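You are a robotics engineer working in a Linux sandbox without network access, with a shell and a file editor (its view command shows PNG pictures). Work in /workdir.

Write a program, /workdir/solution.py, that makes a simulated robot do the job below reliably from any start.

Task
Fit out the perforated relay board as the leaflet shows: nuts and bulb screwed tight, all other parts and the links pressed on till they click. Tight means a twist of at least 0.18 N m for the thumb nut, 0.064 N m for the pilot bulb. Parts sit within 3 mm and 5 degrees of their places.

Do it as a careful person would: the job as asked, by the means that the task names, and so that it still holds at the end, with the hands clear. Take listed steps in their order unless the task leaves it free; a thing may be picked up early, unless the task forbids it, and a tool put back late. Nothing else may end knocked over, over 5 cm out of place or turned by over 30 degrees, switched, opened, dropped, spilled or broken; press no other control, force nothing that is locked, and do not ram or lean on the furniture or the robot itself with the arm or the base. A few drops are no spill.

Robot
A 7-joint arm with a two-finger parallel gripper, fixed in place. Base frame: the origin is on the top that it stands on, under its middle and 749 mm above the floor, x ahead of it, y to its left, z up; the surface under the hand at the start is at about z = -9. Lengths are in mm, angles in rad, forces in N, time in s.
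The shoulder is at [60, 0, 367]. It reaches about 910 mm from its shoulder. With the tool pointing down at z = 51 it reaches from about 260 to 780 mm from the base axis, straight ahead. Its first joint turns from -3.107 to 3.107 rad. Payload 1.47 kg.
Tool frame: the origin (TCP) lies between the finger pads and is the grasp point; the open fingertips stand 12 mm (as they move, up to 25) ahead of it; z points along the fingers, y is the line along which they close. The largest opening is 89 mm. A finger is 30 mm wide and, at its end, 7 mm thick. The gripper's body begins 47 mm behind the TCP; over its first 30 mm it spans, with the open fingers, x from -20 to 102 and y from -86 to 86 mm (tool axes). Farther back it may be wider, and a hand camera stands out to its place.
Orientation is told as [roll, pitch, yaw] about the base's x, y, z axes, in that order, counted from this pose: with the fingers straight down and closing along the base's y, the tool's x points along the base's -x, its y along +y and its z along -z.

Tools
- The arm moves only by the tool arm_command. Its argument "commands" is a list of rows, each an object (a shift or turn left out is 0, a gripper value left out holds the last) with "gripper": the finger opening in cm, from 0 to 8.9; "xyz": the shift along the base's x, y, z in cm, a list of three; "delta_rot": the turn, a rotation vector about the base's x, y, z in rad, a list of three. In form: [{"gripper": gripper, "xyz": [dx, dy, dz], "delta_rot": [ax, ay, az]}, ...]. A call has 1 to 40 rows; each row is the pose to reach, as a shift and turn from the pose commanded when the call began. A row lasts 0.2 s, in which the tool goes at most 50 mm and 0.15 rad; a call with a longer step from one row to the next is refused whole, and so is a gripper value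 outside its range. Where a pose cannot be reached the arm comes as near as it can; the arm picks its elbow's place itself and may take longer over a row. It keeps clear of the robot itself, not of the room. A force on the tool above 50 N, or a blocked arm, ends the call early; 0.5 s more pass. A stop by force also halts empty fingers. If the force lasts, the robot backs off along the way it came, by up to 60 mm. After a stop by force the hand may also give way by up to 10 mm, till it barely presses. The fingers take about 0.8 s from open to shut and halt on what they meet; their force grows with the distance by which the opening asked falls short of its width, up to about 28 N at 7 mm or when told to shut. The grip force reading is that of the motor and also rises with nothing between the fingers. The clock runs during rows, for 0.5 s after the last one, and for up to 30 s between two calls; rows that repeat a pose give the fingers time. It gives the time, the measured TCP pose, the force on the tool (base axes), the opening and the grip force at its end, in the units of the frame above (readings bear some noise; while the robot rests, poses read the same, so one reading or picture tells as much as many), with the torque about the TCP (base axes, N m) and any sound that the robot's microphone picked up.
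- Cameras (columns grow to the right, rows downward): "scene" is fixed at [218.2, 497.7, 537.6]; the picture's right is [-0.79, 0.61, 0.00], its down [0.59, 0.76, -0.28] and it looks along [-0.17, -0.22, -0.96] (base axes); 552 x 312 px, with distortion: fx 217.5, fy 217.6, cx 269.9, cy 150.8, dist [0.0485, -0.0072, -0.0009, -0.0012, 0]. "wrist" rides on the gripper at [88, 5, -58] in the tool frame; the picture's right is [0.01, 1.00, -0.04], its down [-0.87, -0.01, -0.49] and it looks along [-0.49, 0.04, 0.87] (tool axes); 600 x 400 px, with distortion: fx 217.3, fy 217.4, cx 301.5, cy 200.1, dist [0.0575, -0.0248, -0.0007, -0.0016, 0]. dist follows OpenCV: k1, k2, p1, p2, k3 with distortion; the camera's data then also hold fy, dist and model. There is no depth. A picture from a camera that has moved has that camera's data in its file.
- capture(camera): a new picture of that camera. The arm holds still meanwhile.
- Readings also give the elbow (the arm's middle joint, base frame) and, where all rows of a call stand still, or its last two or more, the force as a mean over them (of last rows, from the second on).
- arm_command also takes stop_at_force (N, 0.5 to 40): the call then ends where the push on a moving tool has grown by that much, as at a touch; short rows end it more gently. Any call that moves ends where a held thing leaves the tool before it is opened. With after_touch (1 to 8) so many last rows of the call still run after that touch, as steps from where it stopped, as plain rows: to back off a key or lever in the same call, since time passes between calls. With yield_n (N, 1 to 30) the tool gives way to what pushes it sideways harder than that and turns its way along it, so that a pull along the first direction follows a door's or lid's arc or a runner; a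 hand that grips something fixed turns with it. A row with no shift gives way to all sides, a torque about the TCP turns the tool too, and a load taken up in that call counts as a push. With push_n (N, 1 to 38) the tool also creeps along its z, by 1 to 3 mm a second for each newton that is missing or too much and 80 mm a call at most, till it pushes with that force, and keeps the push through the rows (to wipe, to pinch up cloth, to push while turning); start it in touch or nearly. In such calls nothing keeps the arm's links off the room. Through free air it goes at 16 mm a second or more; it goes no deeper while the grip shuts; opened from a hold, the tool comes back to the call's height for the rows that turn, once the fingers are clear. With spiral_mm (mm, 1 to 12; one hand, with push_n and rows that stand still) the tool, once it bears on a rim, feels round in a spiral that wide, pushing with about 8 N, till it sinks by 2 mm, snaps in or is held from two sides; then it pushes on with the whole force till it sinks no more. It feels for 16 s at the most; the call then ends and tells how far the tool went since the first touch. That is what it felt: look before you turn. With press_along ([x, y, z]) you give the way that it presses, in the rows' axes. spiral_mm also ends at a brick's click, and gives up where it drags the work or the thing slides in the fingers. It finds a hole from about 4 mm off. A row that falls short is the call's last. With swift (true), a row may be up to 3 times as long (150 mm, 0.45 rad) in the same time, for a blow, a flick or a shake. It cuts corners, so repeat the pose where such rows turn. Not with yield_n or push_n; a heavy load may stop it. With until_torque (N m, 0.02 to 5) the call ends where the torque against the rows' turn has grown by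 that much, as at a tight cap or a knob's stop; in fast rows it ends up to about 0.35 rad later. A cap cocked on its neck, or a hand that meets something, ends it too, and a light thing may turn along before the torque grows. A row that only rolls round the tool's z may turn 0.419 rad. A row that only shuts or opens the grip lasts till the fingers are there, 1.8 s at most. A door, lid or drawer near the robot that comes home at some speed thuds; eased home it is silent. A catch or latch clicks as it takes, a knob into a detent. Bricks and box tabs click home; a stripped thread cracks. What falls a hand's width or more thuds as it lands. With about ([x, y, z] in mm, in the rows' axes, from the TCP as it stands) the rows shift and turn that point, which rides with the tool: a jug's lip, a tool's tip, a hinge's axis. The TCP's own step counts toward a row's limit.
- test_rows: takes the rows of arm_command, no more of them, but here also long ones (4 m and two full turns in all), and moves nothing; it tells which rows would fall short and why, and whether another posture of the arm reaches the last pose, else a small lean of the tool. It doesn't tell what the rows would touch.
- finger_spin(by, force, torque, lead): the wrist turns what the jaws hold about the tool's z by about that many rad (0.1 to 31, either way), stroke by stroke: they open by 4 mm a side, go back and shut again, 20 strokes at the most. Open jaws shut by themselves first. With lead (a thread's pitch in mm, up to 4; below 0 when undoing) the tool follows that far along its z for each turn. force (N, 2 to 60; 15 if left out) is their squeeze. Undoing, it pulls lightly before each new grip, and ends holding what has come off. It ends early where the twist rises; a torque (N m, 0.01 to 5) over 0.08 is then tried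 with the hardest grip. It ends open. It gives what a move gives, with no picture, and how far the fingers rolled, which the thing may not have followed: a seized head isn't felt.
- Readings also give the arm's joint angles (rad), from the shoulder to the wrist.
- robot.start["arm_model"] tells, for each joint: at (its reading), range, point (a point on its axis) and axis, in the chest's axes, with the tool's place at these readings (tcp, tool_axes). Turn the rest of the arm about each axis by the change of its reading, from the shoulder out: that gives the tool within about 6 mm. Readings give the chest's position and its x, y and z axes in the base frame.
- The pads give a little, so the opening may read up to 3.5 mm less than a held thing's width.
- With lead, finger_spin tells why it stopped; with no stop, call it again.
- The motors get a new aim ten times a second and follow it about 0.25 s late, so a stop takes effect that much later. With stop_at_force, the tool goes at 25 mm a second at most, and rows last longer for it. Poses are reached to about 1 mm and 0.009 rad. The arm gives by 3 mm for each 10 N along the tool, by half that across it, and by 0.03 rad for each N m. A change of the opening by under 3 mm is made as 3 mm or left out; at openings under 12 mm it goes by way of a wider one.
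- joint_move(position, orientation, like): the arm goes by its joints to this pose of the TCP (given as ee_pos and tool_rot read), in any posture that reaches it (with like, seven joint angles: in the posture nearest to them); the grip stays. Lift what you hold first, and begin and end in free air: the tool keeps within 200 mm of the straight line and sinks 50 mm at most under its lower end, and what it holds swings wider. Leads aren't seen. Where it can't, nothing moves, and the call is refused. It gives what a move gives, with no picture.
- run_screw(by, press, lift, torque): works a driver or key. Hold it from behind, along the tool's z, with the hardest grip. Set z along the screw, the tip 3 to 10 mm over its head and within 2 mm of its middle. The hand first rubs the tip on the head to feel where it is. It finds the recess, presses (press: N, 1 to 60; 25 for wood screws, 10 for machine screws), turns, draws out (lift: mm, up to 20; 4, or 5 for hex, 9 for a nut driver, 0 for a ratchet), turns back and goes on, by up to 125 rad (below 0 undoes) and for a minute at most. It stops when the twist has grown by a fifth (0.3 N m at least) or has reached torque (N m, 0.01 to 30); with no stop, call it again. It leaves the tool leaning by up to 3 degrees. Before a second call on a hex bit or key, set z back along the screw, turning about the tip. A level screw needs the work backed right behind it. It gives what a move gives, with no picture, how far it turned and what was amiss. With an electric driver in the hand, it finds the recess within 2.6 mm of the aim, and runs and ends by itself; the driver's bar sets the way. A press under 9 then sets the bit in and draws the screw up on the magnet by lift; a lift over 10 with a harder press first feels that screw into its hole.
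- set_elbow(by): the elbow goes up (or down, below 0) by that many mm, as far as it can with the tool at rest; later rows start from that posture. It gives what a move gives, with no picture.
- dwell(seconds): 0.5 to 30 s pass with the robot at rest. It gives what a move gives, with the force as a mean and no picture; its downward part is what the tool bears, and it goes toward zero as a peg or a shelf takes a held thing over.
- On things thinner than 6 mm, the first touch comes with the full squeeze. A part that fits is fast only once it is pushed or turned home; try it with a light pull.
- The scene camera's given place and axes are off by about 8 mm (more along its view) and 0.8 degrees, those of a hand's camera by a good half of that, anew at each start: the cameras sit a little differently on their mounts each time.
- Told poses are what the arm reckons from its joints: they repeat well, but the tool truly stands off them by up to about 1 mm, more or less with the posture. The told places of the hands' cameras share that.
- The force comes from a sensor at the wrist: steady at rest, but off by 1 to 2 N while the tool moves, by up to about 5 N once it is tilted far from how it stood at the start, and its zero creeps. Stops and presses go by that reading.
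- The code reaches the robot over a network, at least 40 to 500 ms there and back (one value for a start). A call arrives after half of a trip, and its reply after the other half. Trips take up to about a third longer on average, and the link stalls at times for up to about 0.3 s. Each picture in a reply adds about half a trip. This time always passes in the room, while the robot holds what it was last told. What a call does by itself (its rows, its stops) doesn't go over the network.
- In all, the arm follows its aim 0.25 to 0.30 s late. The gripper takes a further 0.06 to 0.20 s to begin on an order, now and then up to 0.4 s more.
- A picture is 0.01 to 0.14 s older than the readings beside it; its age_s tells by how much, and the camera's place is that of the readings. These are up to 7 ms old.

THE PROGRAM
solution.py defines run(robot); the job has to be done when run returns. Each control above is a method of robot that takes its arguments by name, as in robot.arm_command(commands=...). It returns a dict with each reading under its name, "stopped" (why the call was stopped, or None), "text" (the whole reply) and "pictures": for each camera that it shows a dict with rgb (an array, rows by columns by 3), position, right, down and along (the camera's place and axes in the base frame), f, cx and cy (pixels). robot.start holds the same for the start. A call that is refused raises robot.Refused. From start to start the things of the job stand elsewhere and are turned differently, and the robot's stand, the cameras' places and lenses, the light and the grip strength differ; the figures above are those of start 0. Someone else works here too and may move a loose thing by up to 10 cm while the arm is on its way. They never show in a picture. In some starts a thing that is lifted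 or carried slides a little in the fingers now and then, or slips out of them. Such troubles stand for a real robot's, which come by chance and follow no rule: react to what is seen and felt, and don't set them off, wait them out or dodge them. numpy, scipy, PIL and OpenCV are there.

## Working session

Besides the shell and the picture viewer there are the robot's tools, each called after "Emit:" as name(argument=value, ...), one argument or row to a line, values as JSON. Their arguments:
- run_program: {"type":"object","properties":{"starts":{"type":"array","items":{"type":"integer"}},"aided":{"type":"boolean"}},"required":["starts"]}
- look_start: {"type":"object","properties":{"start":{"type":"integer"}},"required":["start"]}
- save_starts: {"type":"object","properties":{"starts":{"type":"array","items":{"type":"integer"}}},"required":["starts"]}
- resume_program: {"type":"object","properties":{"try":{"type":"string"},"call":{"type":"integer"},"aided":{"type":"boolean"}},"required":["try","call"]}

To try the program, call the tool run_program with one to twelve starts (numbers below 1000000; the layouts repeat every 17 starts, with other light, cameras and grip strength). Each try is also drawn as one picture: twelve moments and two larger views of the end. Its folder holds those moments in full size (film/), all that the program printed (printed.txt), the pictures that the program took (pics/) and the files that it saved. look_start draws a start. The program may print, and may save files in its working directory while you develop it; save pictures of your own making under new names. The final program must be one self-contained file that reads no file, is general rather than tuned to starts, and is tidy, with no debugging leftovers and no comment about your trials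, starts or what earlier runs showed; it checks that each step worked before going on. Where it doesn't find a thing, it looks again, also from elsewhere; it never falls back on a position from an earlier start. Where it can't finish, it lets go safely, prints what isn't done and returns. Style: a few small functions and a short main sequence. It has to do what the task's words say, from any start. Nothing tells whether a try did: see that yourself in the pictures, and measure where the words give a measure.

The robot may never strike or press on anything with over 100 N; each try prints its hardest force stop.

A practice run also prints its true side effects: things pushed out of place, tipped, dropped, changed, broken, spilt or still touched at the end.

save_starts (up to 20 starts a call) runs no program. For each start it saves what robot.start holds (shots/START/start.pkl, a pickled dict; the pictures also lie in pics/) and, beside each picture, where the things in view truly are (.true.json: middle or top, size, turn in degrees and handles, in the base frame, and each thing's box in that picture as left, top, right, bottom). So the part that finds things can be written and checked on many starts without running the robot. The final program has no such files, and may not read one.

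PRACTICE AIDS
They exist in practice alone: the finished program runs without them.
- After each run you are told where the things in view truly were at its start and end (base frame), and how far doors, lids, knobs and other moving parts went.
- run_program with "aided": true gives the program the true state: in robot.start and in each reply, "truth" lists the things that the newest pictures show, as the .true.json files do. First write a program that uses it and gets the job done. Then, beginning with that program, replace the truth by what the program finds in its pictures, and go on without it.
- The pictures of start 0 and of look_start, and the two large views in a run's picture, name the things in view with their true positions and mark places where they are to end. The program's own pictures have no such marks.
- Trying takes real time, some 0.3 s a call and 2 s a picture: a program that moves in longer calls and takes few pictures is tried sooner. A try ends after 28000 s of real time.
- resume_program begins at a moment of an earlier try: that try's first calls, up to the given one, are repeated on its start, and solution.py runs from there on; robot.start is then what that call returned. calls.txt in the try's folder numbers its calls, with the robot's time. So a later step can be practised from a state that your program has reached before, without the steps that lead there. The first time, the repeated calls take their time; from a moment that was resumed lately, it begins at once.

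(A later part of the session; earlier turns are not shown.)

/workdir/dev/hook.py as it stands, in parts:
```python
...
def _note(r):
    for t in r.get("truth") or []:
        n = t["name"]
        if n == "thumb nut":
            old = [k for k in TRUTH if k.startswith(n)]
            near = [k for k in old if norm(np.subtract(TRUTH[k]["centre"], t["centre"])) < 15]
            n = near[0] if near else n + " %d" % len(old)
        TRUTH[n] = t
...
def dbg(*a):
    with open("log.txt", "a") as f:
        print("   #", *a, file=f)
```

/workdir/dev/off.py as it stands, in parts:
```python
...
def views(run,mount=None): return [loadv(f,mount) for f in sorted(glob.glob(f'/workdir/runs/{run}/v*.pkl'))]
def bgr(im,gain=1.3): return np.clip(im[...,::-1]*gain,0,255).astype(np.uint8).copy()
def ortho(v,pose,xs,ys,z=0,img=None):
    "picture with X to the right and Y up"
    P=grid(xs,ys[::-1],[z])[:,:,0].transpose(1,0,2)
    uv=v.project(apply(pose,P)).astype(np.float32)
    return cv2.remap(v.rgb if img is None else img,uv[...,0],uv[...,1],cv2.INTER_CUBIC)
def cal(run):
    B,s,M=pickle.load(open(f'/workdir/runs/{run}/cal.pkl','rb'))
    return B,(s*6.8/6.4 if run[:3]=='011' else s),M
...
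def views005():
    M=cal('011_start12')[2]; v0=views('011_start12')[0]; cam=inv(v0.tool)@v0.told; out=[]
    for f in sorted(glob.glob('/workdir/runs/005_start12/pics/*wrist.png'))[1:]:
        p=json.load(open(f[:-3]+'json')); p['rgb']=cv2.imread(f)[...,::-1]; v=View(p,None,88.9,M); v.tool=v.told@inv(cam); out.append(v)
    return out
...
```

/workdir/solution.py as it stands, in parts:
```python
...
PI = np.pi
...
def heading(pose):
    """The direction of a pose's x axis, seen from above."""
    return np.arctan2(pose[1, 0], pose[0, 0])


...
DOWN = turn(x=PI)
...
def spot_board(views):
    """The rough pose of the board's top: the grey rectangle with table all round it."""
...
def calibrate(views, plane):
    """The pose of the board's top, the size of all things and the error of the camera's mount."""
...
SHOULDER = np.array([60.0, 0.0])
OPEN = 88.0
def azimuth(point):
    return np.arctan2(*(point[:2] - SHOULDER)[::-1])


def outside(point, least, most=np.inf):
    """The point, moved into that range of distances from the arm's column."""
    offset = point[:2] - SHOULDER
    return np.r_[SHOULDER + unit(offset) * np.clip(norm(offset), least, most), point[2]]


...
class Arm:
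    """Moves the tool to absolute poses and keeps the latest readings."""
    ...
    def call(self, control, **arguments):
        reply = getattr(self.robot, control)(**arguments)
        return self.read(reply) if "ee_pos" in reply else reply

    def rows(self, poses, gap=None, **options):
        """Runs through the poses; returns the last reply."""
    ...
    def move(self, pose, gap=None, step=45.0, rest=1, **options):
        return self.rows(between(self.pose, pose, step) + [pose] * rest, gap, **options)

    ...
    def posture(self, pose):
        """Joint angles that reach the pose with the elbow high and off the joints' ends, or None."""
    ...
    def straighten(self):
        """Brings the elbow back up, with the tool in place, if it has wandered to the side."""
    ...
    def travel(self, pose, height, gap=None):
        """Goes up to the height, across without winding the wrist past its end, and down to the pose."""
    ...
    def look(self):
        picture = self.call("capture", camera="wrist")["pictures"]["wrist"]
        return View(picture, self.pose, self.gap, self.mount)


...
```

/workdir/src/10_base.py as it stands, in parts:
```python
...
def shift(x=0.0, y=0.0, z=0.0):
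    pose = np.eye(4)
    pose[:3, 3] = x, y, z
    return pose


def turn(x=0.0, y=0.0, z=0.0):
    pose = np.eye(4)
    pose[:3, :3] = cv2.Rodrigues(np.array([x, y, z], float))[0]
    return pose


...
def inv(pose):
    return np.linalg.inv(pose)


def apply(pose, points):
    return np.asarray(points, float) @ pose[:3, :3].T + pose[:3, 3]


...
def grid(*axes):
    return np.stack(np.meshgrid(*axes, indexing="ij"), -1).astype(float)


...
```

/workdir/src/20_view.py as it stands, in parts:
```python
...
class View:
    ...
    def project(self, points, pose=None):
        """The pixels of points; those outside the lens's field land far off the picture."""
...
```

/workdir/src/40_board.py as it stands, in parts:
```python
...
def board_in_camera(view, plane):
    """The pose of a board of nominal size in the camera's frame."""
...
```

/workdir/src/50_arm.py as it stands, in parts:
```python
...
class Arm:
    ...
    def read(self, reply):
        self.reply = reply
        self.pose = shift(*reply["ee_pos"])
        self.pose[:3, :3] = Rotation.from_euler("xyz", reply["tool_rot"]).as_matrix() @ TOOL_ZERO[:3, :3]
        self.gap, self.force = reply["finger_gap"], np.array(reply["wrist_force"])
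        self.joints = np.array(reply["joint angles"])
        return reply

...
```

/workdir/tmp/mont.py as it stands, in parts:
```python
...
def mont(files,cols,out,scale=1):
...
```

View /workdir/tmp/a.png

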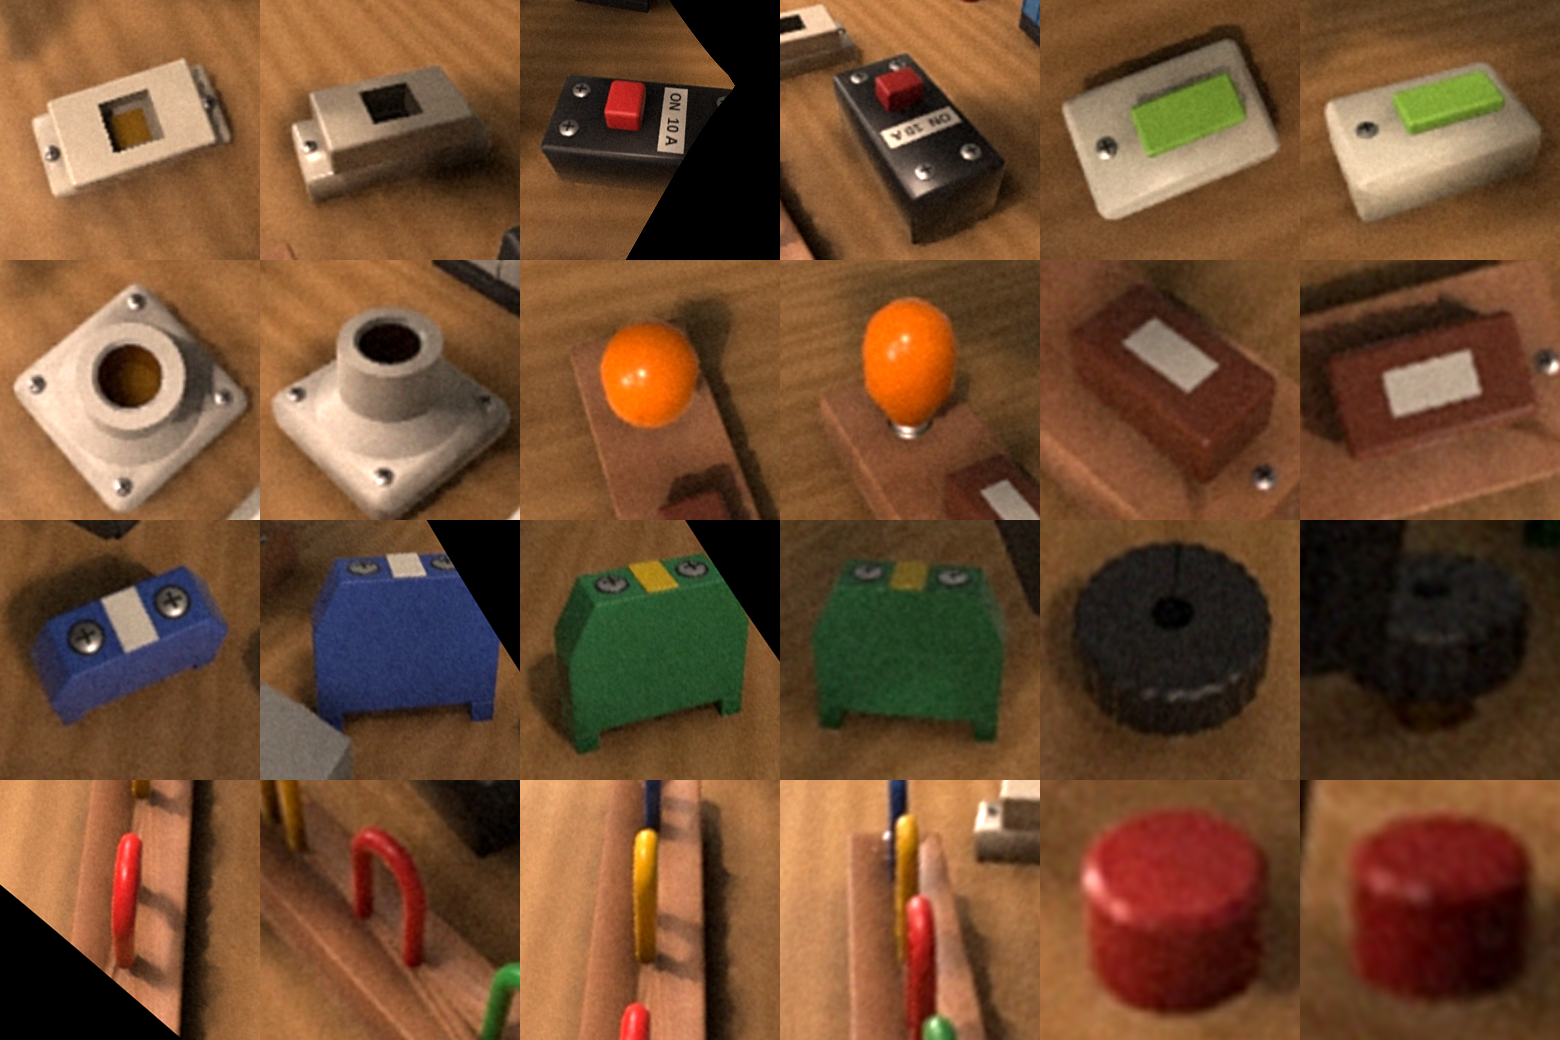

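```bash
cd /workdir && python3 -c "
exec(open('dev/off.py').read())
V=views005(); v=V[11]
im=bgr(v.rgb,1.4)
cv2.imwrite('tmp/a.png',cv2.resize(im[120:285,190:420],None,fx=6,fy=6,interpolation=cv2.INTER_CUBIC)[::-1,::-1])
"; cat runs/005_start12/pics/000_scene.json
```

```text
{"position": [-909.1, 1173.7, 1169.2], "right": [-0.7154, -0.6988, 0.0], "down": [-0.354, 0.3624, -0.8622], "along": [0.6024, -0.6168, -0.5066], "f": 446.1, "cx": 260.7, "cy": 154.7, "fy": 445.3, "dist": [-0.0195, -0.0124, 0.0011, 0.0012, 0], "model": "radial", "age_s": 0.102}
```

View /workdir/tmp/a.png

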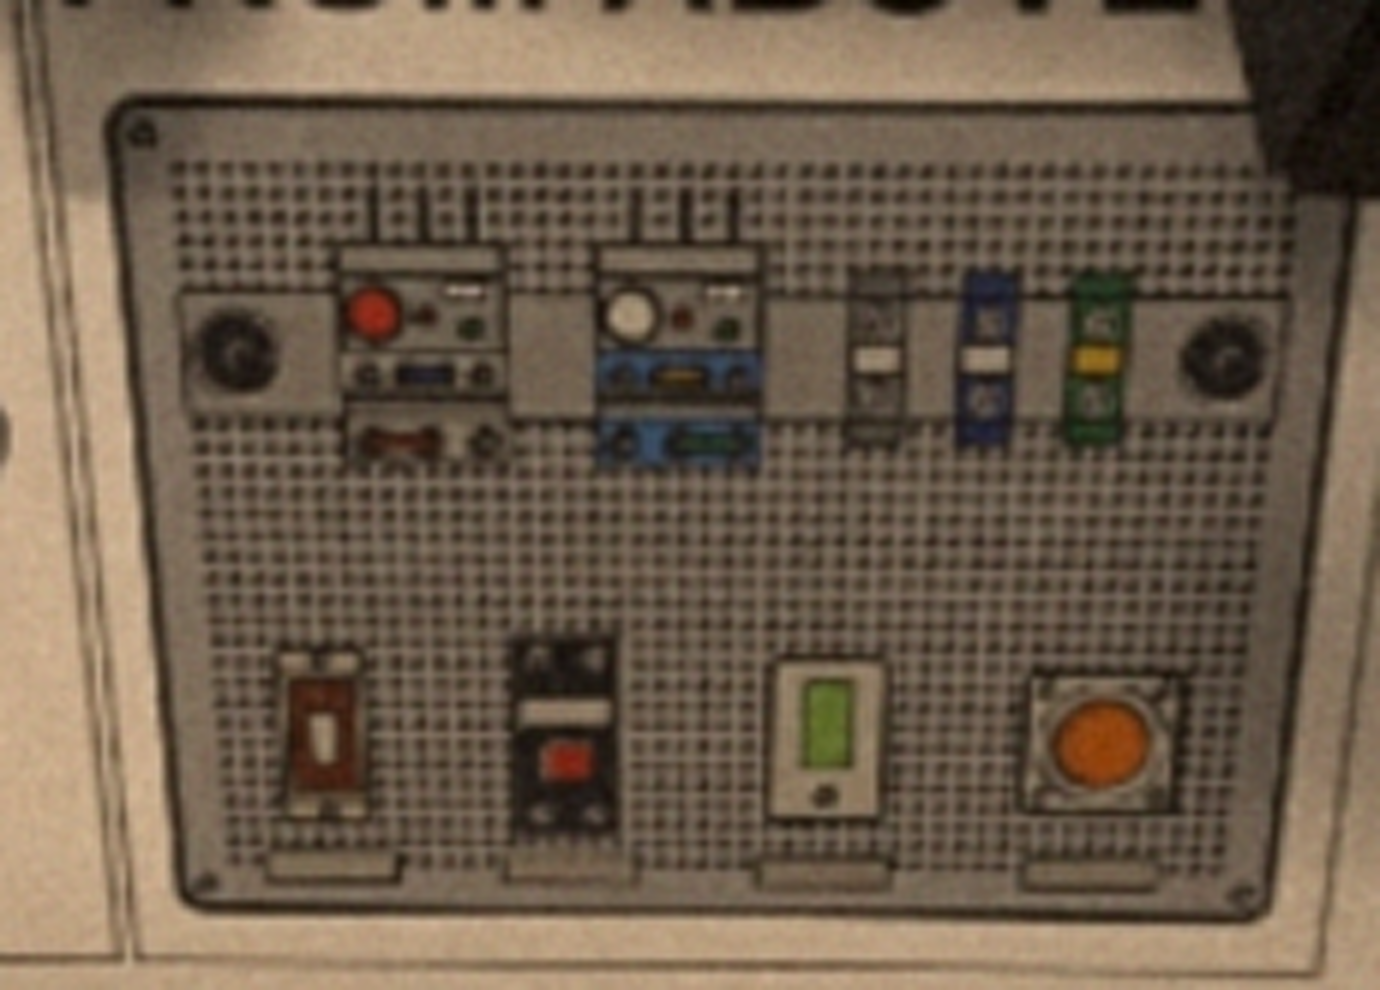

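```bash
cd /workdir && cat > tmp/rect.py <<'E'
exec(open('dev/off.py').read())
V=views005(); v=V[11]
def px(x,y): return np.array([190+(1380-1-x+.5)/6-.5,120+(990-1-y+.5)/6-.5])
src=np.array([px(180,170),px(233,857),px(1218,868),px(1238,177)])
dst=np.array([[-23,16],[-23,-16],[23,-16],[21,16]])*6.4
K=np.array([[v.focal[0],0,v.centre[0]],[0,v.focal[1],v.centre[1]],[0,0,1]])
ok,r,t=cv2.solvePnP(np.c_[dst,np.zeros(4)],src,K,v.dist,flags=cv2.SOLVEPNP_IPPE)
P=v.pose@shift(*t.ravel())@turn(*r.ravel())
P=v.pose@board_in_camera(v,P); print(np.std(board_in_camera.res),len(board_in_camera.res))
xs=np.arange(-165,165.01,.2); ys=np.arange(-110,110.01,.2)
im=bgr(ortho(v,P,xs,ys),1.5)
for x in range(-160,161,10):
    c=int((x+165)*5); cv2.line(im,(c,0),(c,1100),(0,255,255) if x%50==0 else (255,255,0),1); cv2.putText(im,str(x),(c+2,560),0,.4,(0,0,255),1)
for y in range(-100,101,10):
    c=int((110-y)*5); cv2.line(im,(0,c),(1650,c),(0,255,255) if y%50==0 else (255,255,0),1); cv2.putText(im,str(y),(2,c-2),0,.4,(0,0,255),1)
cv2.imwrite('tmp/a.png',cv2.addWeighted(im,.5,bgr(ortho(v,P,xs,ys),1.5),.5,0))
E
python3 tmp/rect.py
```

```text
0.10445870321656212 1750
```

View /workdir/tmp/a.png

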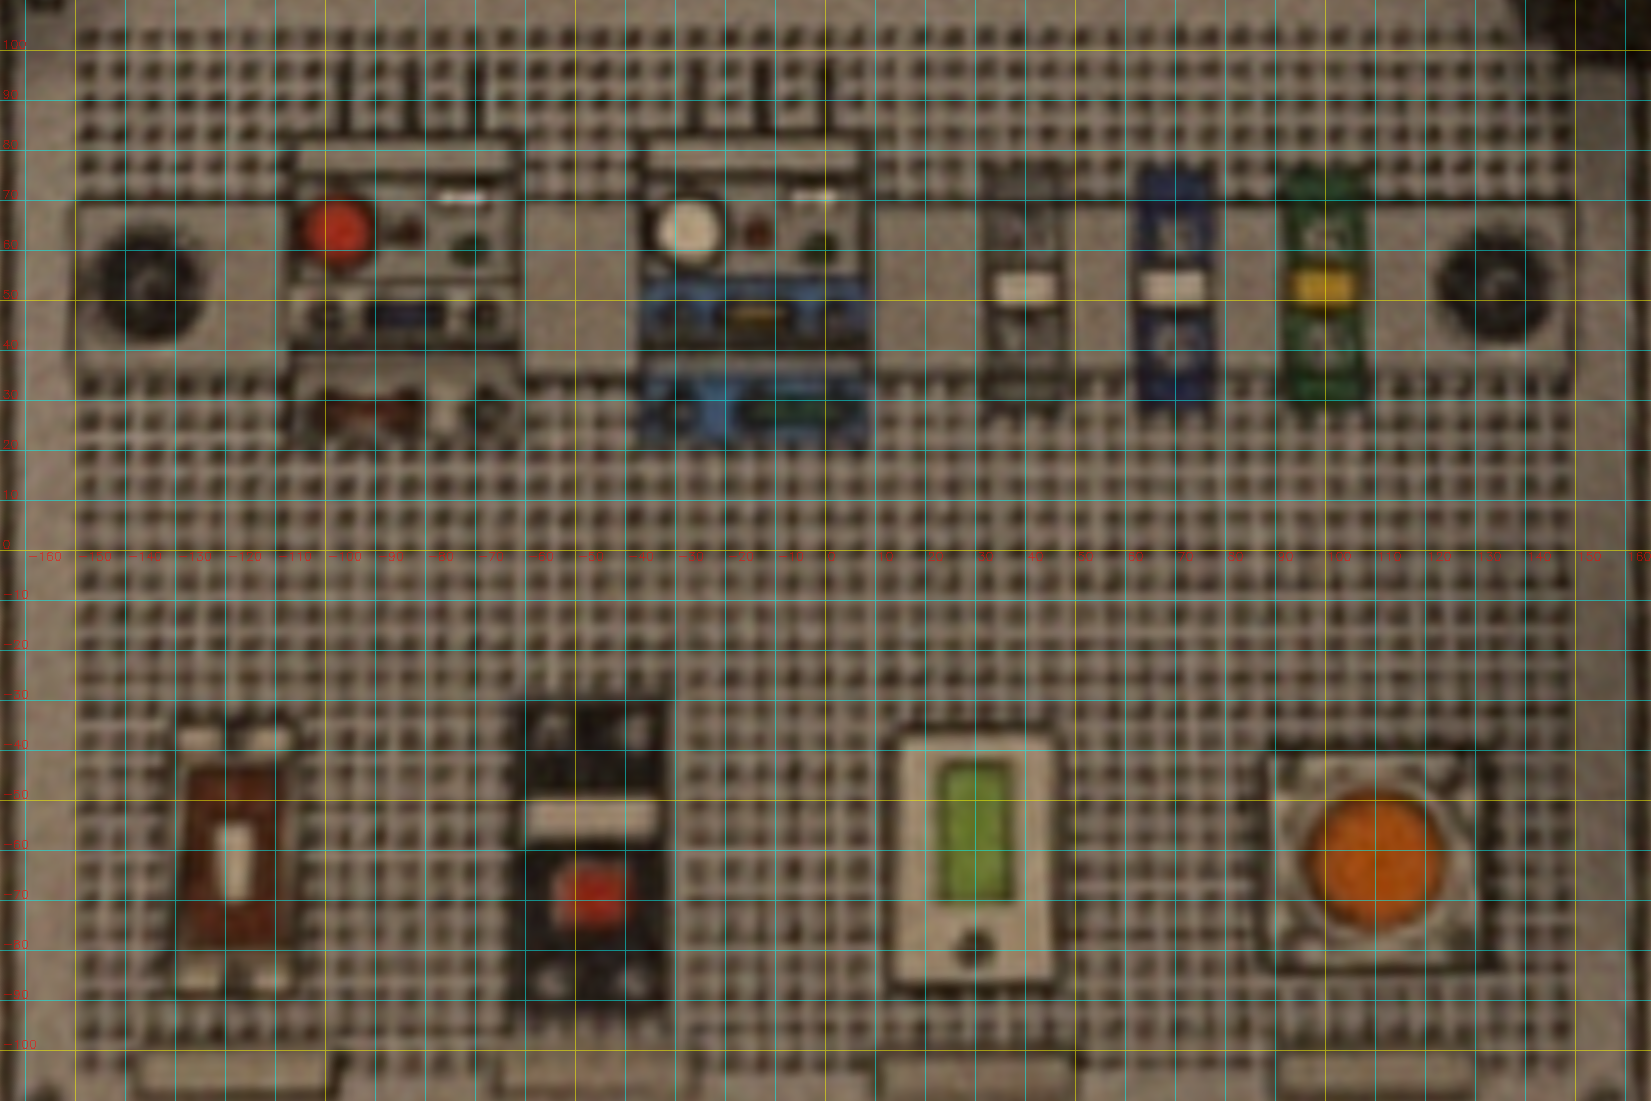

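```bash
cd /workdir
python3 -c "
exec(open('dev/off.py').read())
ims=[]
for r in ['011_start12','011_start0','011_start3']:
    B,s,M=cal(r); V=views(r,M)
    v=V[0]; print(v.focal, (inv(v.tool)@v.pose)[:3,3])
    med=np.mean([u.rgb for u in V],0)
    for x in (15,8):
        P=grid([x],np.arange(0,100,.2),np.arange(-70,20,.2))[0].transpose(1,0,2)
        uv=v.project(apply(v.tool,P)).astype(np.float32)
        im=bgr(cv2.remap(med,uv[...,0],uv[...,1],cv2.INTER_CUBIC)**.7*8,1)
        for k in range(0,500,50): cv2.line(im,(k,0),(k,450),(0,255,255),1); cv2.putText(im,str(k//5),(k+2,12),0,.4,(0,0,255),1)
        for k in range(0,450,50): cv2.line(im,(0,k),(500,k),(0,255,255),1); cv2.putText(im,str(k//5-70),(2,k-2),0,.4,(0,0,255),1)
        ims.append(im)
mont(ims[::2]+ims[1::2],3,'tmp/a.png')
"
```

```text
[257.3 257.5] [ 88.37  -6.73 -55.83]
[217.3 217.4] [ 80.83   1.21 -61.15]
[155.5 155.7] [ 91.24  -3.98 -63.01]<string>:11: RuntimeWarning: invalid value encountered in power
<string>:11: RuntimeWarning: invalid value encountered in cast
```

View /workdir/tmp/a.png

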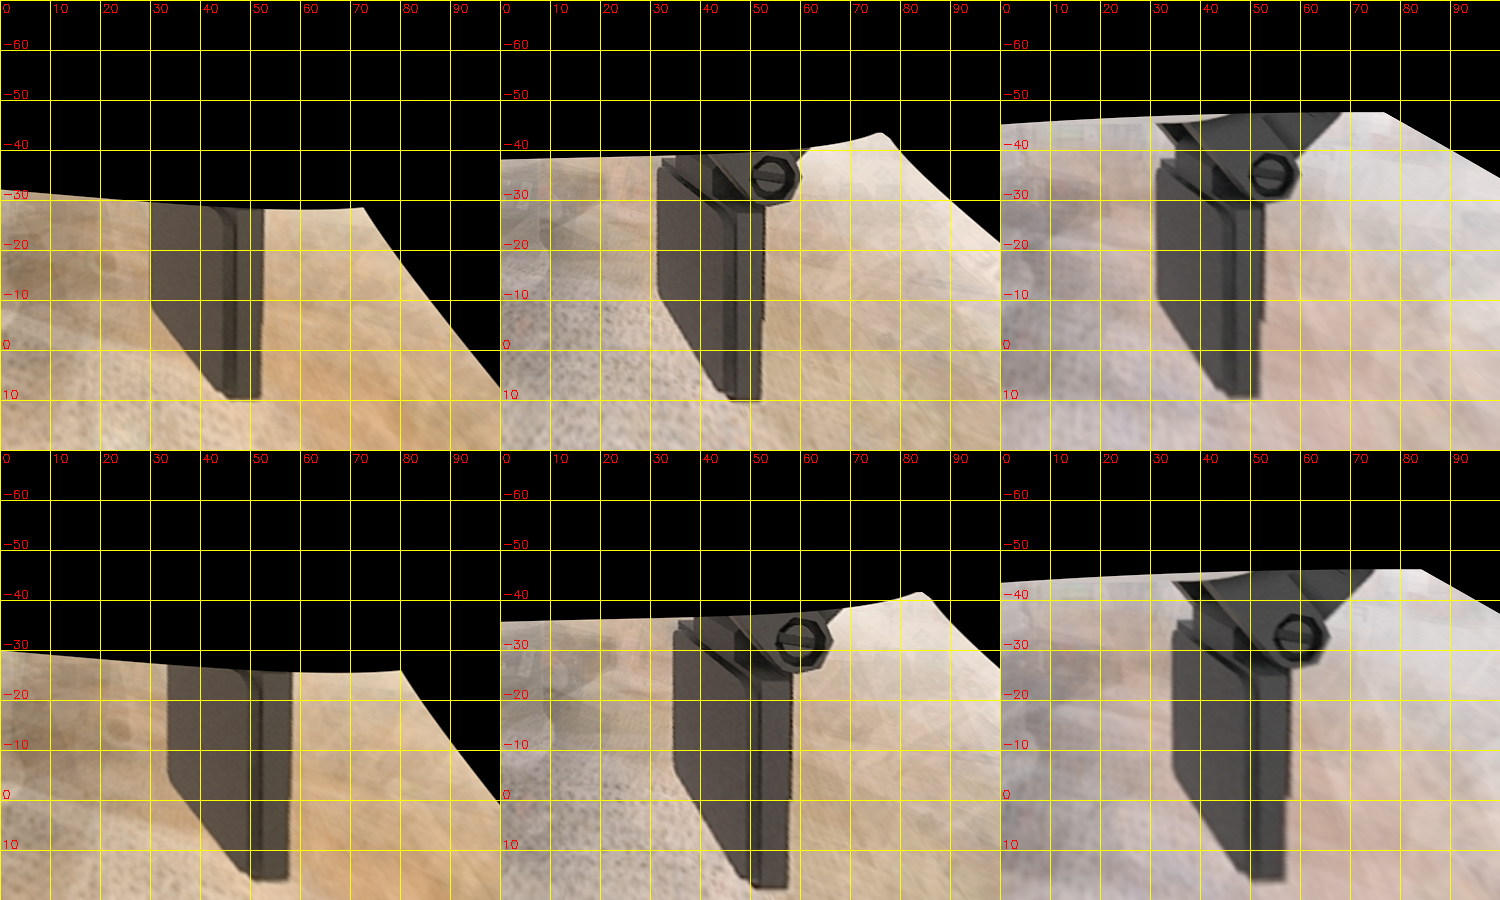

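```bash
cd /workdir
cat > dev/x_common.py <<'E'
def tip(g): return np.sqrt(55**2-(g/2-9)**2)-29.9
# name: seat(x,y,z), axis (0: close along part x), width, tip height in part, travel of the fit, top, symmetry
XP = {"mounting rail": ((0,52,0),1,35,1.5,20,13.5,1),
 "thumb nut 0": ((-135,52,2),0,25,9,18,18,0), "thumb nut 1": ((135,52,2),0,25,9,18,18,0),
 "grey overload relay": ((-84,52,2),0,46,50,12,85,1), "blue overload relay": ((-14,52,2),0,46,50,12,85,1),
 "grey terminal block": ((40,52,2),1,48,20,12,44.5,2), "blue terminal block": ((70,52,2),1,48,20,12,44.5,2), "green terminal block": ((100,52,2),1,48,20,12,44.5,2),
 "red dial cover": ((-97,63.5,82),0,16,4,7,11,0), "white dial cover": ((-27,63.5,82),0,16,4,7,11,0),
 "blue terminal link": ((-84,47,72),1,4,23,11,37,2), "yellow terminal link": ((-14,47,72),1,4,23,11,37,2),
 "red terminal link": ((-92,27.5,34),1,4,26,11,37,2), "green terminal link": ((-6,27.5,34),1,4,26,11,37,2),
 "fuse base": ((-118,-62,0),0,26,4,10,21,2), "safety breaker": ((-46,-62,0),0,33,6,10,35,1), "surface switch": ((30,-62,0),0,35,3,10,22,1),
 "batten lampholder": ((110,-62,0),0,46,2,10,32,2), "pilot bulb": ((110,-62,18),0,28,30,14,60,0), "fuse carrier": ((-118,-62,10),0,20,13,11,25,2)}
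def tp(n):
    t = TRUTH[n]; return shift(*t["centre"][:2], t["foot_top_z"][0]) @ turn(z=np.radians(t["yaw"]))
def show(n, B, s):
    P = inv(B) @ tp(n); dbg(n, "on board", P[:3, 3] / s, "yaw %.1f" % np.degrees(heading(P)), "tilt", TRUTH[n]["tilt"])
def peek(arm, c, h, d=60):
    arm.travel(shift(*c) @ turn(z=h) @ shift(25, 0, d) @ DOWN, c[2] + d); arm.look()
def fetch(arm, n, B, s, H):
    seat, ax, w, tz, run, top, sym = XP[n]
    S = B @ shift(*np.array(seat) * s)
    P = tp(n); best = None
    for a in (0, PI):
        for b in ((0,) if sym == 1 else (0, PI) if sym == 2 else np.arange(0, 2 * PI, PI / 6)):
            G = shift(z=tz * s + tip(w * s)) @ turn(z=a + (PI / 2 if ax == 0 else 0)) @ DOWN
            js = [arm.posture(P @ turn(z=b) @ G), arm.posture(S @ G)]
            if js[0] is None or js[1] is None: continue
            c = js[0][6] ** 2 + js[1][6] ** 2
            if best is None or c < best[0]: best = c, G, b
    _, G, b = best
    arm.travel(shift(z=(top - tz) * s + 20) @ P @ turn(z=b) @ G, H, OPEN); arm.straighten(); arm.look()
    P = tp(n); T = P @ turn(z=b) @ G
    arm.move(shift(z=(top - tz) * s + 5) @ T, w * s + 14, rest=3)
    arm.move(T, step=5, rest=2, stop_at_force=8); arm.look()
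    arm.rows([T], 0); arm.look()
    arm.move(shift(z=25) @ T, step=8); arm.move(shift(z=70) @ T, rest=2); arm.look()
    arm.travel(shift(z=(run + 6) * s) @ S @ G, H + tz * s); arm.straighten(); arm.look(); show(n, B, s)
    return S @ G
E
cat > dev/x_try.py <<'E'
def run(robot):
    arm = Arm(robot); _note(robot.start)
    arm.move(shift(z=max(0, 350 - arm.pose[2, 3])) @ arm.pose)
    azs = (-.8, 0, .8); V = []
    for az in (azs if azimuth(arm.pose[:3, 3]) < 0 else azs[::-1]):
        arm.travel(shift(*SHOULDER, 350) @ turn(z=az) @ shift(390) @ DOWN, 340)
        arm.straighten()
        V.append(arm.look())
    B = spot_board(V); V = []
    for x, spin, lean, d in ((0, -2.1, .45, 170), (-70, -1.1, 0, 80), (0, 0, -.25, 120), (0, 1.1, .45, 170), (70, 2.1, 0, 80)):
        c = outside(apply(B, (x, 0, 0)), 250)
        P = shift(*c) @ turn(z=azimuth(c) + spin) @ DOWN @ turn(y=lean) @ shift(0, 0, -d)
        arm.travel(P, 100); arm.straighten(); V.append(arm.look())
    B, s, arm.mount = calibrate(V, B)
    for x, y in [(-300, -80), (-430, 110), (-250, 140), (0, 60), (250, 140), (430, 110), (300, -80)]:
        p = outside(apply(B, (x, y, 220)), 290, 660)
        arm.travel(shift(*p) @ turn(z=azimuth(p)) @ DOWN, 190); arm.look()
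    _pk.dump(TRUTH, open("truth.pkl", "wb")); _pk.dump((B, s, arm.mount), open("cal.pkl", "wb"))
    H = B[2, 3] + 160
    for n in list(XP)[:3]:
        dbg("=====", n)
        T = fetch(arm, n, B, s, H); dbg("goal", T[:3, 3])
        arm.move(shift(z=-3) @ T, step=3, stop_at_force=5); dbg("left %.1f" % (arm.pose[2, 3] - T[2, 3]))
        arm.rows([arm.pose] * 3, push_n=12 if "nut" in n else 25, spiral_mm=4); dbg("left %.1f" % (arm.pose[2, 3] - T[2, 3]))
        arm.look(); show(n, B, s)
        if "nut" in n:
            for k in range(3):
                r = arm.call("finger_spin", by=25, torque=0.25, lead=1.5); arm.look(); show(n, B, s)
                if "twist" in r["text"]: break
        else:
            arm.rows([arm.pose], arm.gap + 12)
        arm.move(shift(z=50) @ arm.pose, rest=2); arm.look(); show(n, B, s)
E
cat src/*.py dev/hook.py dev/x_common.py dev/x_try.py > solution.py; python3 -m py_compile solution.py
```

```text
(no output)
```

Emit:
run_program(
  starts=[12],
  aided=true,
)

```text
start 12: the program ran to its end; ended at 502 s after 98 calls; force stops 0; side effects: none; picture: runs/012_start12/film.png
truly, at the start (base frame, mm): mounting rail middle [227.0, -287.0, 15.0], turned -30.0 degrees; thumb nut middle [61.0, -267.0, 6.0], turned -139.0 degrees; grey overload relay middle [490.0, 60.0, 38.0], turned -126.0 degrees; red dial cover middle [591.0, 221.0, 2.0], turned -147.0 degrees; blue terminal link middle [423.0, 258.0, 23.0], turned -120.0 degrees; red terminal link middle [386.0, 194.0, 23.0], turned -120.0 degrees; blue overload relay middle [578.0, 144.0, 38.0], turned -137.0 degrees; yellow terminal link middle [405.0, 226.0, 23.0], turned -120.0 degrees; green terminal link middle [367.0, 162.0, 23.0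], turned -120.0 degrees; grey terminal block middle [194.0, -325.0, 19.0], turned -146.0 degrees; blue terminal block middle [138.0, -357.0, 19.0], turned -91.0 degrees; green terminal block middle [55.0, -385.0, 19.0], turned -97.0 degrees; safety breaker middle [459.0, 201.0, 14.0], turned 142.0 degrees; surface switch middle [292.0, -419.0, 8.0], turned 147.0 degrees; fuse base middle [494.0, 277.0, 7.0], turned -132.0 degrees; fuse carrier middle [188.0, -462.0, 20.0], turned -120.0 degrees
truly, at the end (base frame, mm): mounting rail middle [357.0, -115.0, 19.0], turned -120.0 degrees; thumb nut middle [423.0, -1.0, 23.0], turned -104.0 degrees; thumb nut middle [291.0, -228.0, 23.0], turned -82.0 degrees; grey overload relay middle [490.0, 60.0, 38.0], turned -126.0 degrees; red dial cover middle [591.0, 221.0, 2.0], turned -147.0 degrees; blue overload relay middle [578.0, 144.0, 38.0], turned -137.0 degrees; white dial cover middle [663.0, 155.0, 2.0], turned -84.0 degrees; grey terminal block middle [183.0, -322.0, 4.0], turned 55.0 degrees; blue terminal block middle [138.0, -357.0, 19.0], turned -91.0 degrees; green terminal block middle [55.0, -385.0, 19.0], turned -97.0 degrees; safety breaker middle [459.0, 201.0, 14.0], turned 142.0 degrees; surface switch middle [292.0, -419.0, 8.0], turned 147.0 degrees; fuse base middle [494.0, 277.0, 7.0], turned -132.0 degrees; fuse carrier middle [188.0, -462.0, 20.0], turned -120.0 degrees; batten lampholder middle [395.0, 95.0, 12.0], turned -125.0 degrees; pilot bulb middle [233.0, -488.0, 30.0], turned -120.0 degrees
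```

```bash
cd /workdir && sed -n '/=====/,$p' runs/012_start12/log.txt | cut -c1-420 | grep -v capture | sed 's/J \[[^]]*\]//'
```

```text
   # ===== mounting rail
35 37 58.5 arm_com n13 [ 134.8 19.7 -166.1] [ 0.01 -0. 0.94] g8.8 -> [227.3 -286.9 66.5] [-0.002 -0.005 2.615] F [0.0 0.1 0.0] [-0.01 0.0 0.0] g 88.9 0.0  |  | mean force: [0.38, -0.16, -0.47]
37 38 60.0 arm_com n4 [ -0.3 -0.1 -14.9] [-0. -0. 0.] g4.8 -> [227.1 -287.6 52.2] [-0.005 0.004 2.616] F [0.0 0.2 -0.3] [-0.01 0.0 -0.01] g 48.0 0.0  |  | mean force: [0.23, -0.09, 1.28]
38 39 61.8 arm_com n6 [ -0.1 0.6 -17.2] [-0. 0.01 0. ] g-1 stop_at_force=8 -> [226.9 -287.0 34.8] [0.004 0.0 2.616] F [0.3 0.0 -0.1] [0.0 0.04 -0.01] g 48.0 0.1  |  | mean force: [0.22, -0.04, -0.11]
40 41 63.3 arm_com n1 [0.1 0. 0.2] [ 0. -0. 0.] g0.0 -> [226.9 -287.1 35.0] [-0.005 0.002 2.621] F [0.1 0.3 0.6] [0.05 0.2 -0.01] g 33.9 28.0  |  | 
42 42 65.0 arm_com n5 [ 0.1 0.1 25. ] [-0. 0. -0.] g-1 -> [226.8 -286.4 60.5] [0.004 0.0 2.621] F [0.0 0.0 -1.1] [0.01 0.01 -0.01] g 33.9 27.9  |  | 
43 43 66.2 arm_com n3 [ 0.2 -0.6 44.5] [ 0. -0. -0.] g-1 -> [226.8 -287.2 104.6] [0.002 -0.001 2.613] F [0.3 -0.2 -1.1] [0.03 0.05 -0.01] g 33.9 27.6  |  | mean force: [0.01, 0.4, -0.61]
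45 48 71.4 arm_com n22 [130.1 172.3 -40.3] [ 0. -0. -1.57] g-1 -> [357.3 -114.9 64.4] [-0.005 -0.004 1.046] F [0.1 -0.2 -1.0] [0.03 0.02 0.0] g 33.9 27.7  |  | mean force: [0.43, -0.16, -1.59]
   # mounting rail on board [-0.51 53.   25.65] yaw 0.4 tilt 0
   # goal [ 356.92 -114.93   39.06]
47 51 74.4 arm_com n11 [ -0.4 -0. -28.3] [-0. 0.01 -0.01] g-1 stop_at_force=5 -> [356.6 -115.6 38.5] [-0.004 0.0 1.038] F [-0.3 0.1 -0.2] [0.1 -0.01 0.04] g 33.5 27.3  | stopped in row 11: the force on the tool changed by as much as was asked; the commanded pose now lies on the row's line, as far along as the tool got | stopped in row 11: the force on the tool changed by as much as wa
   # left -0.6
48 68 91.4 arm_com n3 [0. 0. 0.] [-0. -0. 0.] g-1 push_n=25 spiral_mm=4 -> [356.6 -114.7 37.1] [-0.012 -0.002 1.071] F [4.9 1.4 4.8] [0.07 0.09 -1.04] g 34.3 27.7  |  | mean force: [0.06, 0.99, 6.92] ; the tool went since the first touch: [0.0, 0.6, -1.1]
   # left -2.0
   # mounting rail on board [ 0.03 52.09 -1.12] yaw 0.4 tilt 1
50 70 93.2 arm_com n1 [0. 0. 0.] [ 0. 0. -0.] g4.63 -> [356.4 -114.8 37.1] [-0.01 -0.002 1.071] F [0.1 0.1 -0.4] [-0.01 0.03 0.0] g 46.0 0.0  |  | mean force: [0.2, -0.05, -0.14]
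51 70 94.5 arm_com n4 [ 0. 0. 50.] [-0. 0. -0.] g-1 -> [353.1 -114.6 84.6] [-0.004 -0.005 1.107] F [0.2 0.2 -0.2] [-0.01 0.03 -0.01] g 46.0 0.0  |  | mean force: [-0.02, 0.15, 0.03]
   # mounting rail on board [ 0.03 52.09 -1.12] yaw 0.4 tilt 0
   # ===== thumb nut 0
53 73 98.8 arm_com n17 [-292.1 -152.4 -25.1] [-0. 0. 0.66] g8.8 -> [60.6 -266.4 59.7] [0.0 0.003 1.763] F [0.1 -0.2 -0.3] [0.03 0.02 -0.01] g 88.1 0.1  |  | mean force: [-0.05, -0.39, -0.44]
55 75 100.3 arm_com n4 [ 0.4 -0.6 -15.2] [ 0. 0. -0.] g3.83 -> [61.0 -267.6 44.2] [0.0 0.0 1.761] F [0.1 0.0 0.0] [0.02 0.02 0.0] g 37.8 0.0  |  | mean force: [0.11, -0.1, -0.43]
56 75 102.0 arm_com n5 [ 0. 0.6 -13.4] [-0. 0. 0.] g-1 stop_at_force=8 -> [61.3 -266.4 31.1] [0.0 0.0 1.761] F [0.1 0.0 0.0] [0.0 0.02 -0.01] g 37.8 0.1  |  | mean force: [0.15, -0.02, -0.2]
58 77 103.4 arm_com n1 [-0.3 -0.6 -0.3] [-0. 0. 0.] g0.0 -> [60.3 -267.1 31.1] [0.0 0.0 1.761] F [0.0 0.0 0.1] [0.01 0.02 -0.01] g 24.6 27.8  |  | 
60 79 105.1 arm_com n5 [ 0.7 0.1 24.7] [-0. 0. 0.] g-1 -> [61.4 -266.7 55.7] [0.0 0.0 1.761] F [0.2 0.0 -0.3] [0.0 0.04 -0.01] g 24.6 28.5  |  | 
61 81 106.5 arm_com n4 [-0.4 -0.3 45.1] [-0. 0. 0.] g-1 -> [61.8 -267.1 100.4] [0.002 0.005 1.77] F [0.3 0.1 -0.2] [-0.01 0.04 -0.01] g 24.6 27.1  |  | mean force: [0.29, 0.28, -0.11]
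63 85 111.0 arm_com n19 [361.5 265.2 -28.3] [0.01 0. 0.84] g-1 -> [422.3 -2.0 72.0] [-0.002 -0.002 2.606] F [0.1 -0.1 -0.4] [0.01 0.03 0.0] g 24.6 28.3  |  | mean force: [0.37, 0.01, -0.71]
   # thumb nut 0 on board [ 289.39 -131.39  -16.32] yaw -18.6 tilt 0
   # goal [423.33  -1.9   48.84]
65 88 113.4 arm_com n10 [ 1. 0.1 -26.2] [-0. -0. 0.] g-1 stop_at_force=5 -> [423.0 -1.7 53.6] [0.0 -0.002 2.606] F [-0.3 -0.5 0.2] [0.0 0.05 -0.01] g 24.6 28.1  | stopped in row 8: the force on the tool changed by as much as was asked; the commanded pose now lies on the row's line, as far along as the tool got | stopped in row 8: the force on the tool changed by as much as was asked; 
   # left 4.8
66 103 130.4 arm_com n3 [0. 0. 0.] [-0. -0. 0.] g-1 push_n=12 spiral_mm=4 -> [423.3 -2.9 53.0] [-0.023 -0.013 2.602] F [-0.7 5.3 7.6] [0.1 0.1 -0.01] g 24.6 27.7  |  | mean force: [-0.3, 0.45, 7.71] ; the tool went since the first touch: [0.1, -1.0, -0.6]
   # left 4.2
   # thumb nut 0 on board [ 289.39 -131.39  -16.32] yaw -18.6 tilt 0
68 146 192.9 finger_ by=25 torque=0.25 lead=1.5 -> [423.9 -2.7 50.9] [0.026 0.014 -0.548] F [0.2 0.1 -0.2] [0.01 0.03 -0.01] g 36.3 0.2  |  | mean force: [0.12, 0.18, -0.22] ; fingers rolled: 18.85 ; strokes: 7
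   # thumb nut 0 on board [ 289.39 -131.39  -16.32] yaw -18.6 tilt 0
70 193 253.1 finger_ by=25 torque=0.25 lead=1.5 -> [422.3 -1.4 49.8] [0.016 0.0 -0.389] F [0.0 -0.3 -0.2] [0.05 0.0 -0.02] g 37.1 0.1  |  | mean force: [0.02, -0.09, -0.29] ; fingers rolled: 15.533 ; strokes: 6
   # thumb nut 0 on board [ 289.39 -131.39  -16.32] yaw -18.6 tilt 0
72 236 308.2 finger_ by=25 torque=0.25 lead=1.5 -> [423.3 -2.2 49.0] [-0.028 0.003 -3.115] F [-0.4 0.1 -0.3] [-0.01 -0.05 -0.01] g 36.7 0.0  | the twist at the wrist rose to the torque asked for | mean force: [-0.28, 0.0, -0.21] ; fingers rolled: 9.896 ; strokes: 6 ; stopped: the twist at the wrist rose to the torque asked for
   # thumb nut 0 on board [ 289.39 -131.39  -16.32] yaw -18.6 tilt 0
74 237 309.7 arm_com n4 [ 0. 0. 50.] [ 0. -0. 0.] g-1 -> [423.3 -2.4 99.1] [-0.028 0.002 -3.115] F [-0.3 0.1 -0.5] [-0.02 -0.04 -0.02] g 36.7 0.0  |  | mean force: [-0.41, 0.08, -0.02]
   # thumb nut 0 on board [ 289.39 -131.39  -16.32] yaw -18.6 tilt 0
   # ===== thumb nut 1
76 240 314.6 arm_com n20 [-330.3 -328.6 -39.6] [-0.02 0.02 -1.51] g8.8 -> [92.0 -331.1 59.6] [-0.003 0.0 1.658] F [-0.2 0.0 -0.2] [0.0 -0.03 -0.01] g 87.8 0.1  |  | mean force: [-0.17, -0.23, -0.57]
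78 241 316.1 arm_com n4 [ 1. 0.1 -15.1] [-0. 0. 0.] g3.83 -> [93.8 -330.8 44.6] [0.0 0.002 1.66] F [-0.3 0.1 -0.1] [-0.02 -0.03 -0.01] g 38.6 0.0  |  | mean force: [-0.23, 0.0, -0.31]
79 242 317.7 arm_com n5 [ -0.8 -0.2 -13.8] [ 0. 0. -0.] g-1 stop_at_force=8 -> [93.1 -330.7 30.6] [0.0 0.002 1.66] F [-0.1 0.3 0.0] [-0.04 -0.01 -0.01] g 38.6 0.0  |  | mean force: [-0.15, 0.14, -0.07]
81 243 319.1 arm_com n1 [-0.1 -0.3 0.2] [ 0. 0. -0.] g0.0 -> [92.4 -331.2 30.8] [0.0 0.002 1.66] F [-0.3 0.1 0.0] [-0.01 -0.03 -0.02] g 24.6 27.6  |  | 
83 245 320.9 arm_com n5 [ 0.6 0.2 25. ] [ 0. 0. -0.] g-1 -> [93.5 -330.6 55.8] [0.005 -0.005 1.651] F [-0.2 -0.1 -0.3] [0.01 -0.01 -0.02] g 24.6 28.2  |  | 
84 246 322.1 arm_com n3 [-0.5 -0.4 45. ] [-0. -0.01 0.01] g-1 -> [93.4 -331.4 101.1] [0.0 0.0 1.66] F [-0.3 0.0 -0.1] [0.0 -0.03 -0.02] g 24.6 27.9  |  | mean force: [-0.34, 0.46, 0.32]
86 250 326.0 arm_com n16 [197.1 103.4 -29.1] [-0. -0. 0.95] g-1 -> [290.4 -228.1 72.2] [-0.004 0.002 2.609] F [-0.1 0.2 -0.2] [-0.04 0.0 -0.02] g 24.6 27.9  |  | mean force: [0.11, -0.11, -0.65]
   # thumb nut 1 on board [329.51 -69.6  -16.34] yaw 5.4 tilt 0
   # goal [ 290.48 -227.97   48.72]
88 252 327.9 arm_com n10 [ 0.1 0.1 -26.5] [-0. 0. 0.] g-1 stop_at_force=5 -> [290.2 -228.0 59.6] [-0.004 0.002 2.609] F [0.0 -0.1 0.0] [0.0 -0.06 -0.01] g 24.6 27.8  | stopped in row 6: the force on the tool changed by as much as was asked; the commanded pose now lies on the row's line, as far along as the tool got | stopped in row 6: the force on the tool changed by as much as was a
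   # left 10.9
89 255 330.9 arm_com n3 [0. 0. 0.] [0. 0. 0.] g-1 push_n=12 spiral_mm=4 -> [291.4 -228.3 53.0] [-0.002 0.005 2.607] F [0.6 -0.1 0.7] [-0.03 -0.01 -0.02] g 24.6 27.8  | stopped in row 3: it sank and bears again, or is held from two sides; the commanded pose is now the measured one | mean force: [-0.6, 1.3, 7.86] ; the tool went since the first touch: [1.3, -0.2, -6.6] ; stopped in row
   # left 4.3
   # thumb nut 1 on board [329.51 -69.6  -16.34] yaw 5.4 tilt 0
91 298 393.7 finger_ by=25 torque=0.25 lead=1.5 -> [291.4 -228.8 52.4] [-0.009 -0.012 -1.227] F [0.0 0.3 0.0] [-0.05 0.02 -0.03] g 36.3 0.1  |  | mean force: [0.0, 0.19, -0.88] ; fingers rolled: 19.548 ; strokes: 7
   # thumb nut 1 on board [329.51 -69.6  -16.34] yaw 5.4 tilt 0
93 342 454.1 finger_ by=25 torque=0.25 lead=1.5 -> [290.9 -227.8 50.6] [-0.002 0.005 -1.227] F [-0.2 0.3 -0.3] [-0.03 0.0 -0.01] g 36.3 0.0  |  | mean force: [0.0, 0.21, -0.21] ; fingers rolled: 15.708 ; strokes: 6
   # thumb nut 1 on board [329.51 -69.6  -16.34] yaw 5.4 tilt 0
95 381 500.2 finger_ by=25 torque=0.25 lead=1.5 -> [291.1 -228.3 50.1] [0.009 0.007 -0.115] F [-0.1 -0.1 0.0] [0.01 0.0 -0.02] g 36.7 0.0  | the twist at the wrist rose to the torque asked for | mean force: [0.1, 0.14, -0.05] ; fingers rolled: 8.552 ; strokes: 5 ; stopped: the twist at the wrist rose to the torque asked for
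   # thumb nut 1 on board [329.51 -69.6  -16.34] yaw 5.4 tilt 0
97 382 501.7 arm_com n4 [ 0. 0. 50.] [ 0. -0. 0.] g-1 -> [290.9 -228.3 100.1] [0.009 0.007 -0.115] F [0.2 0.3 -0.2] [-0.05 0.03 -0.02] g 36.7 0.1  |  | mean force: [-0.11, 0.41, 0.25]
   # thumb nut 1 on board [329.51 -69.6  -16.34] yaw 5.4 tilt 0
```

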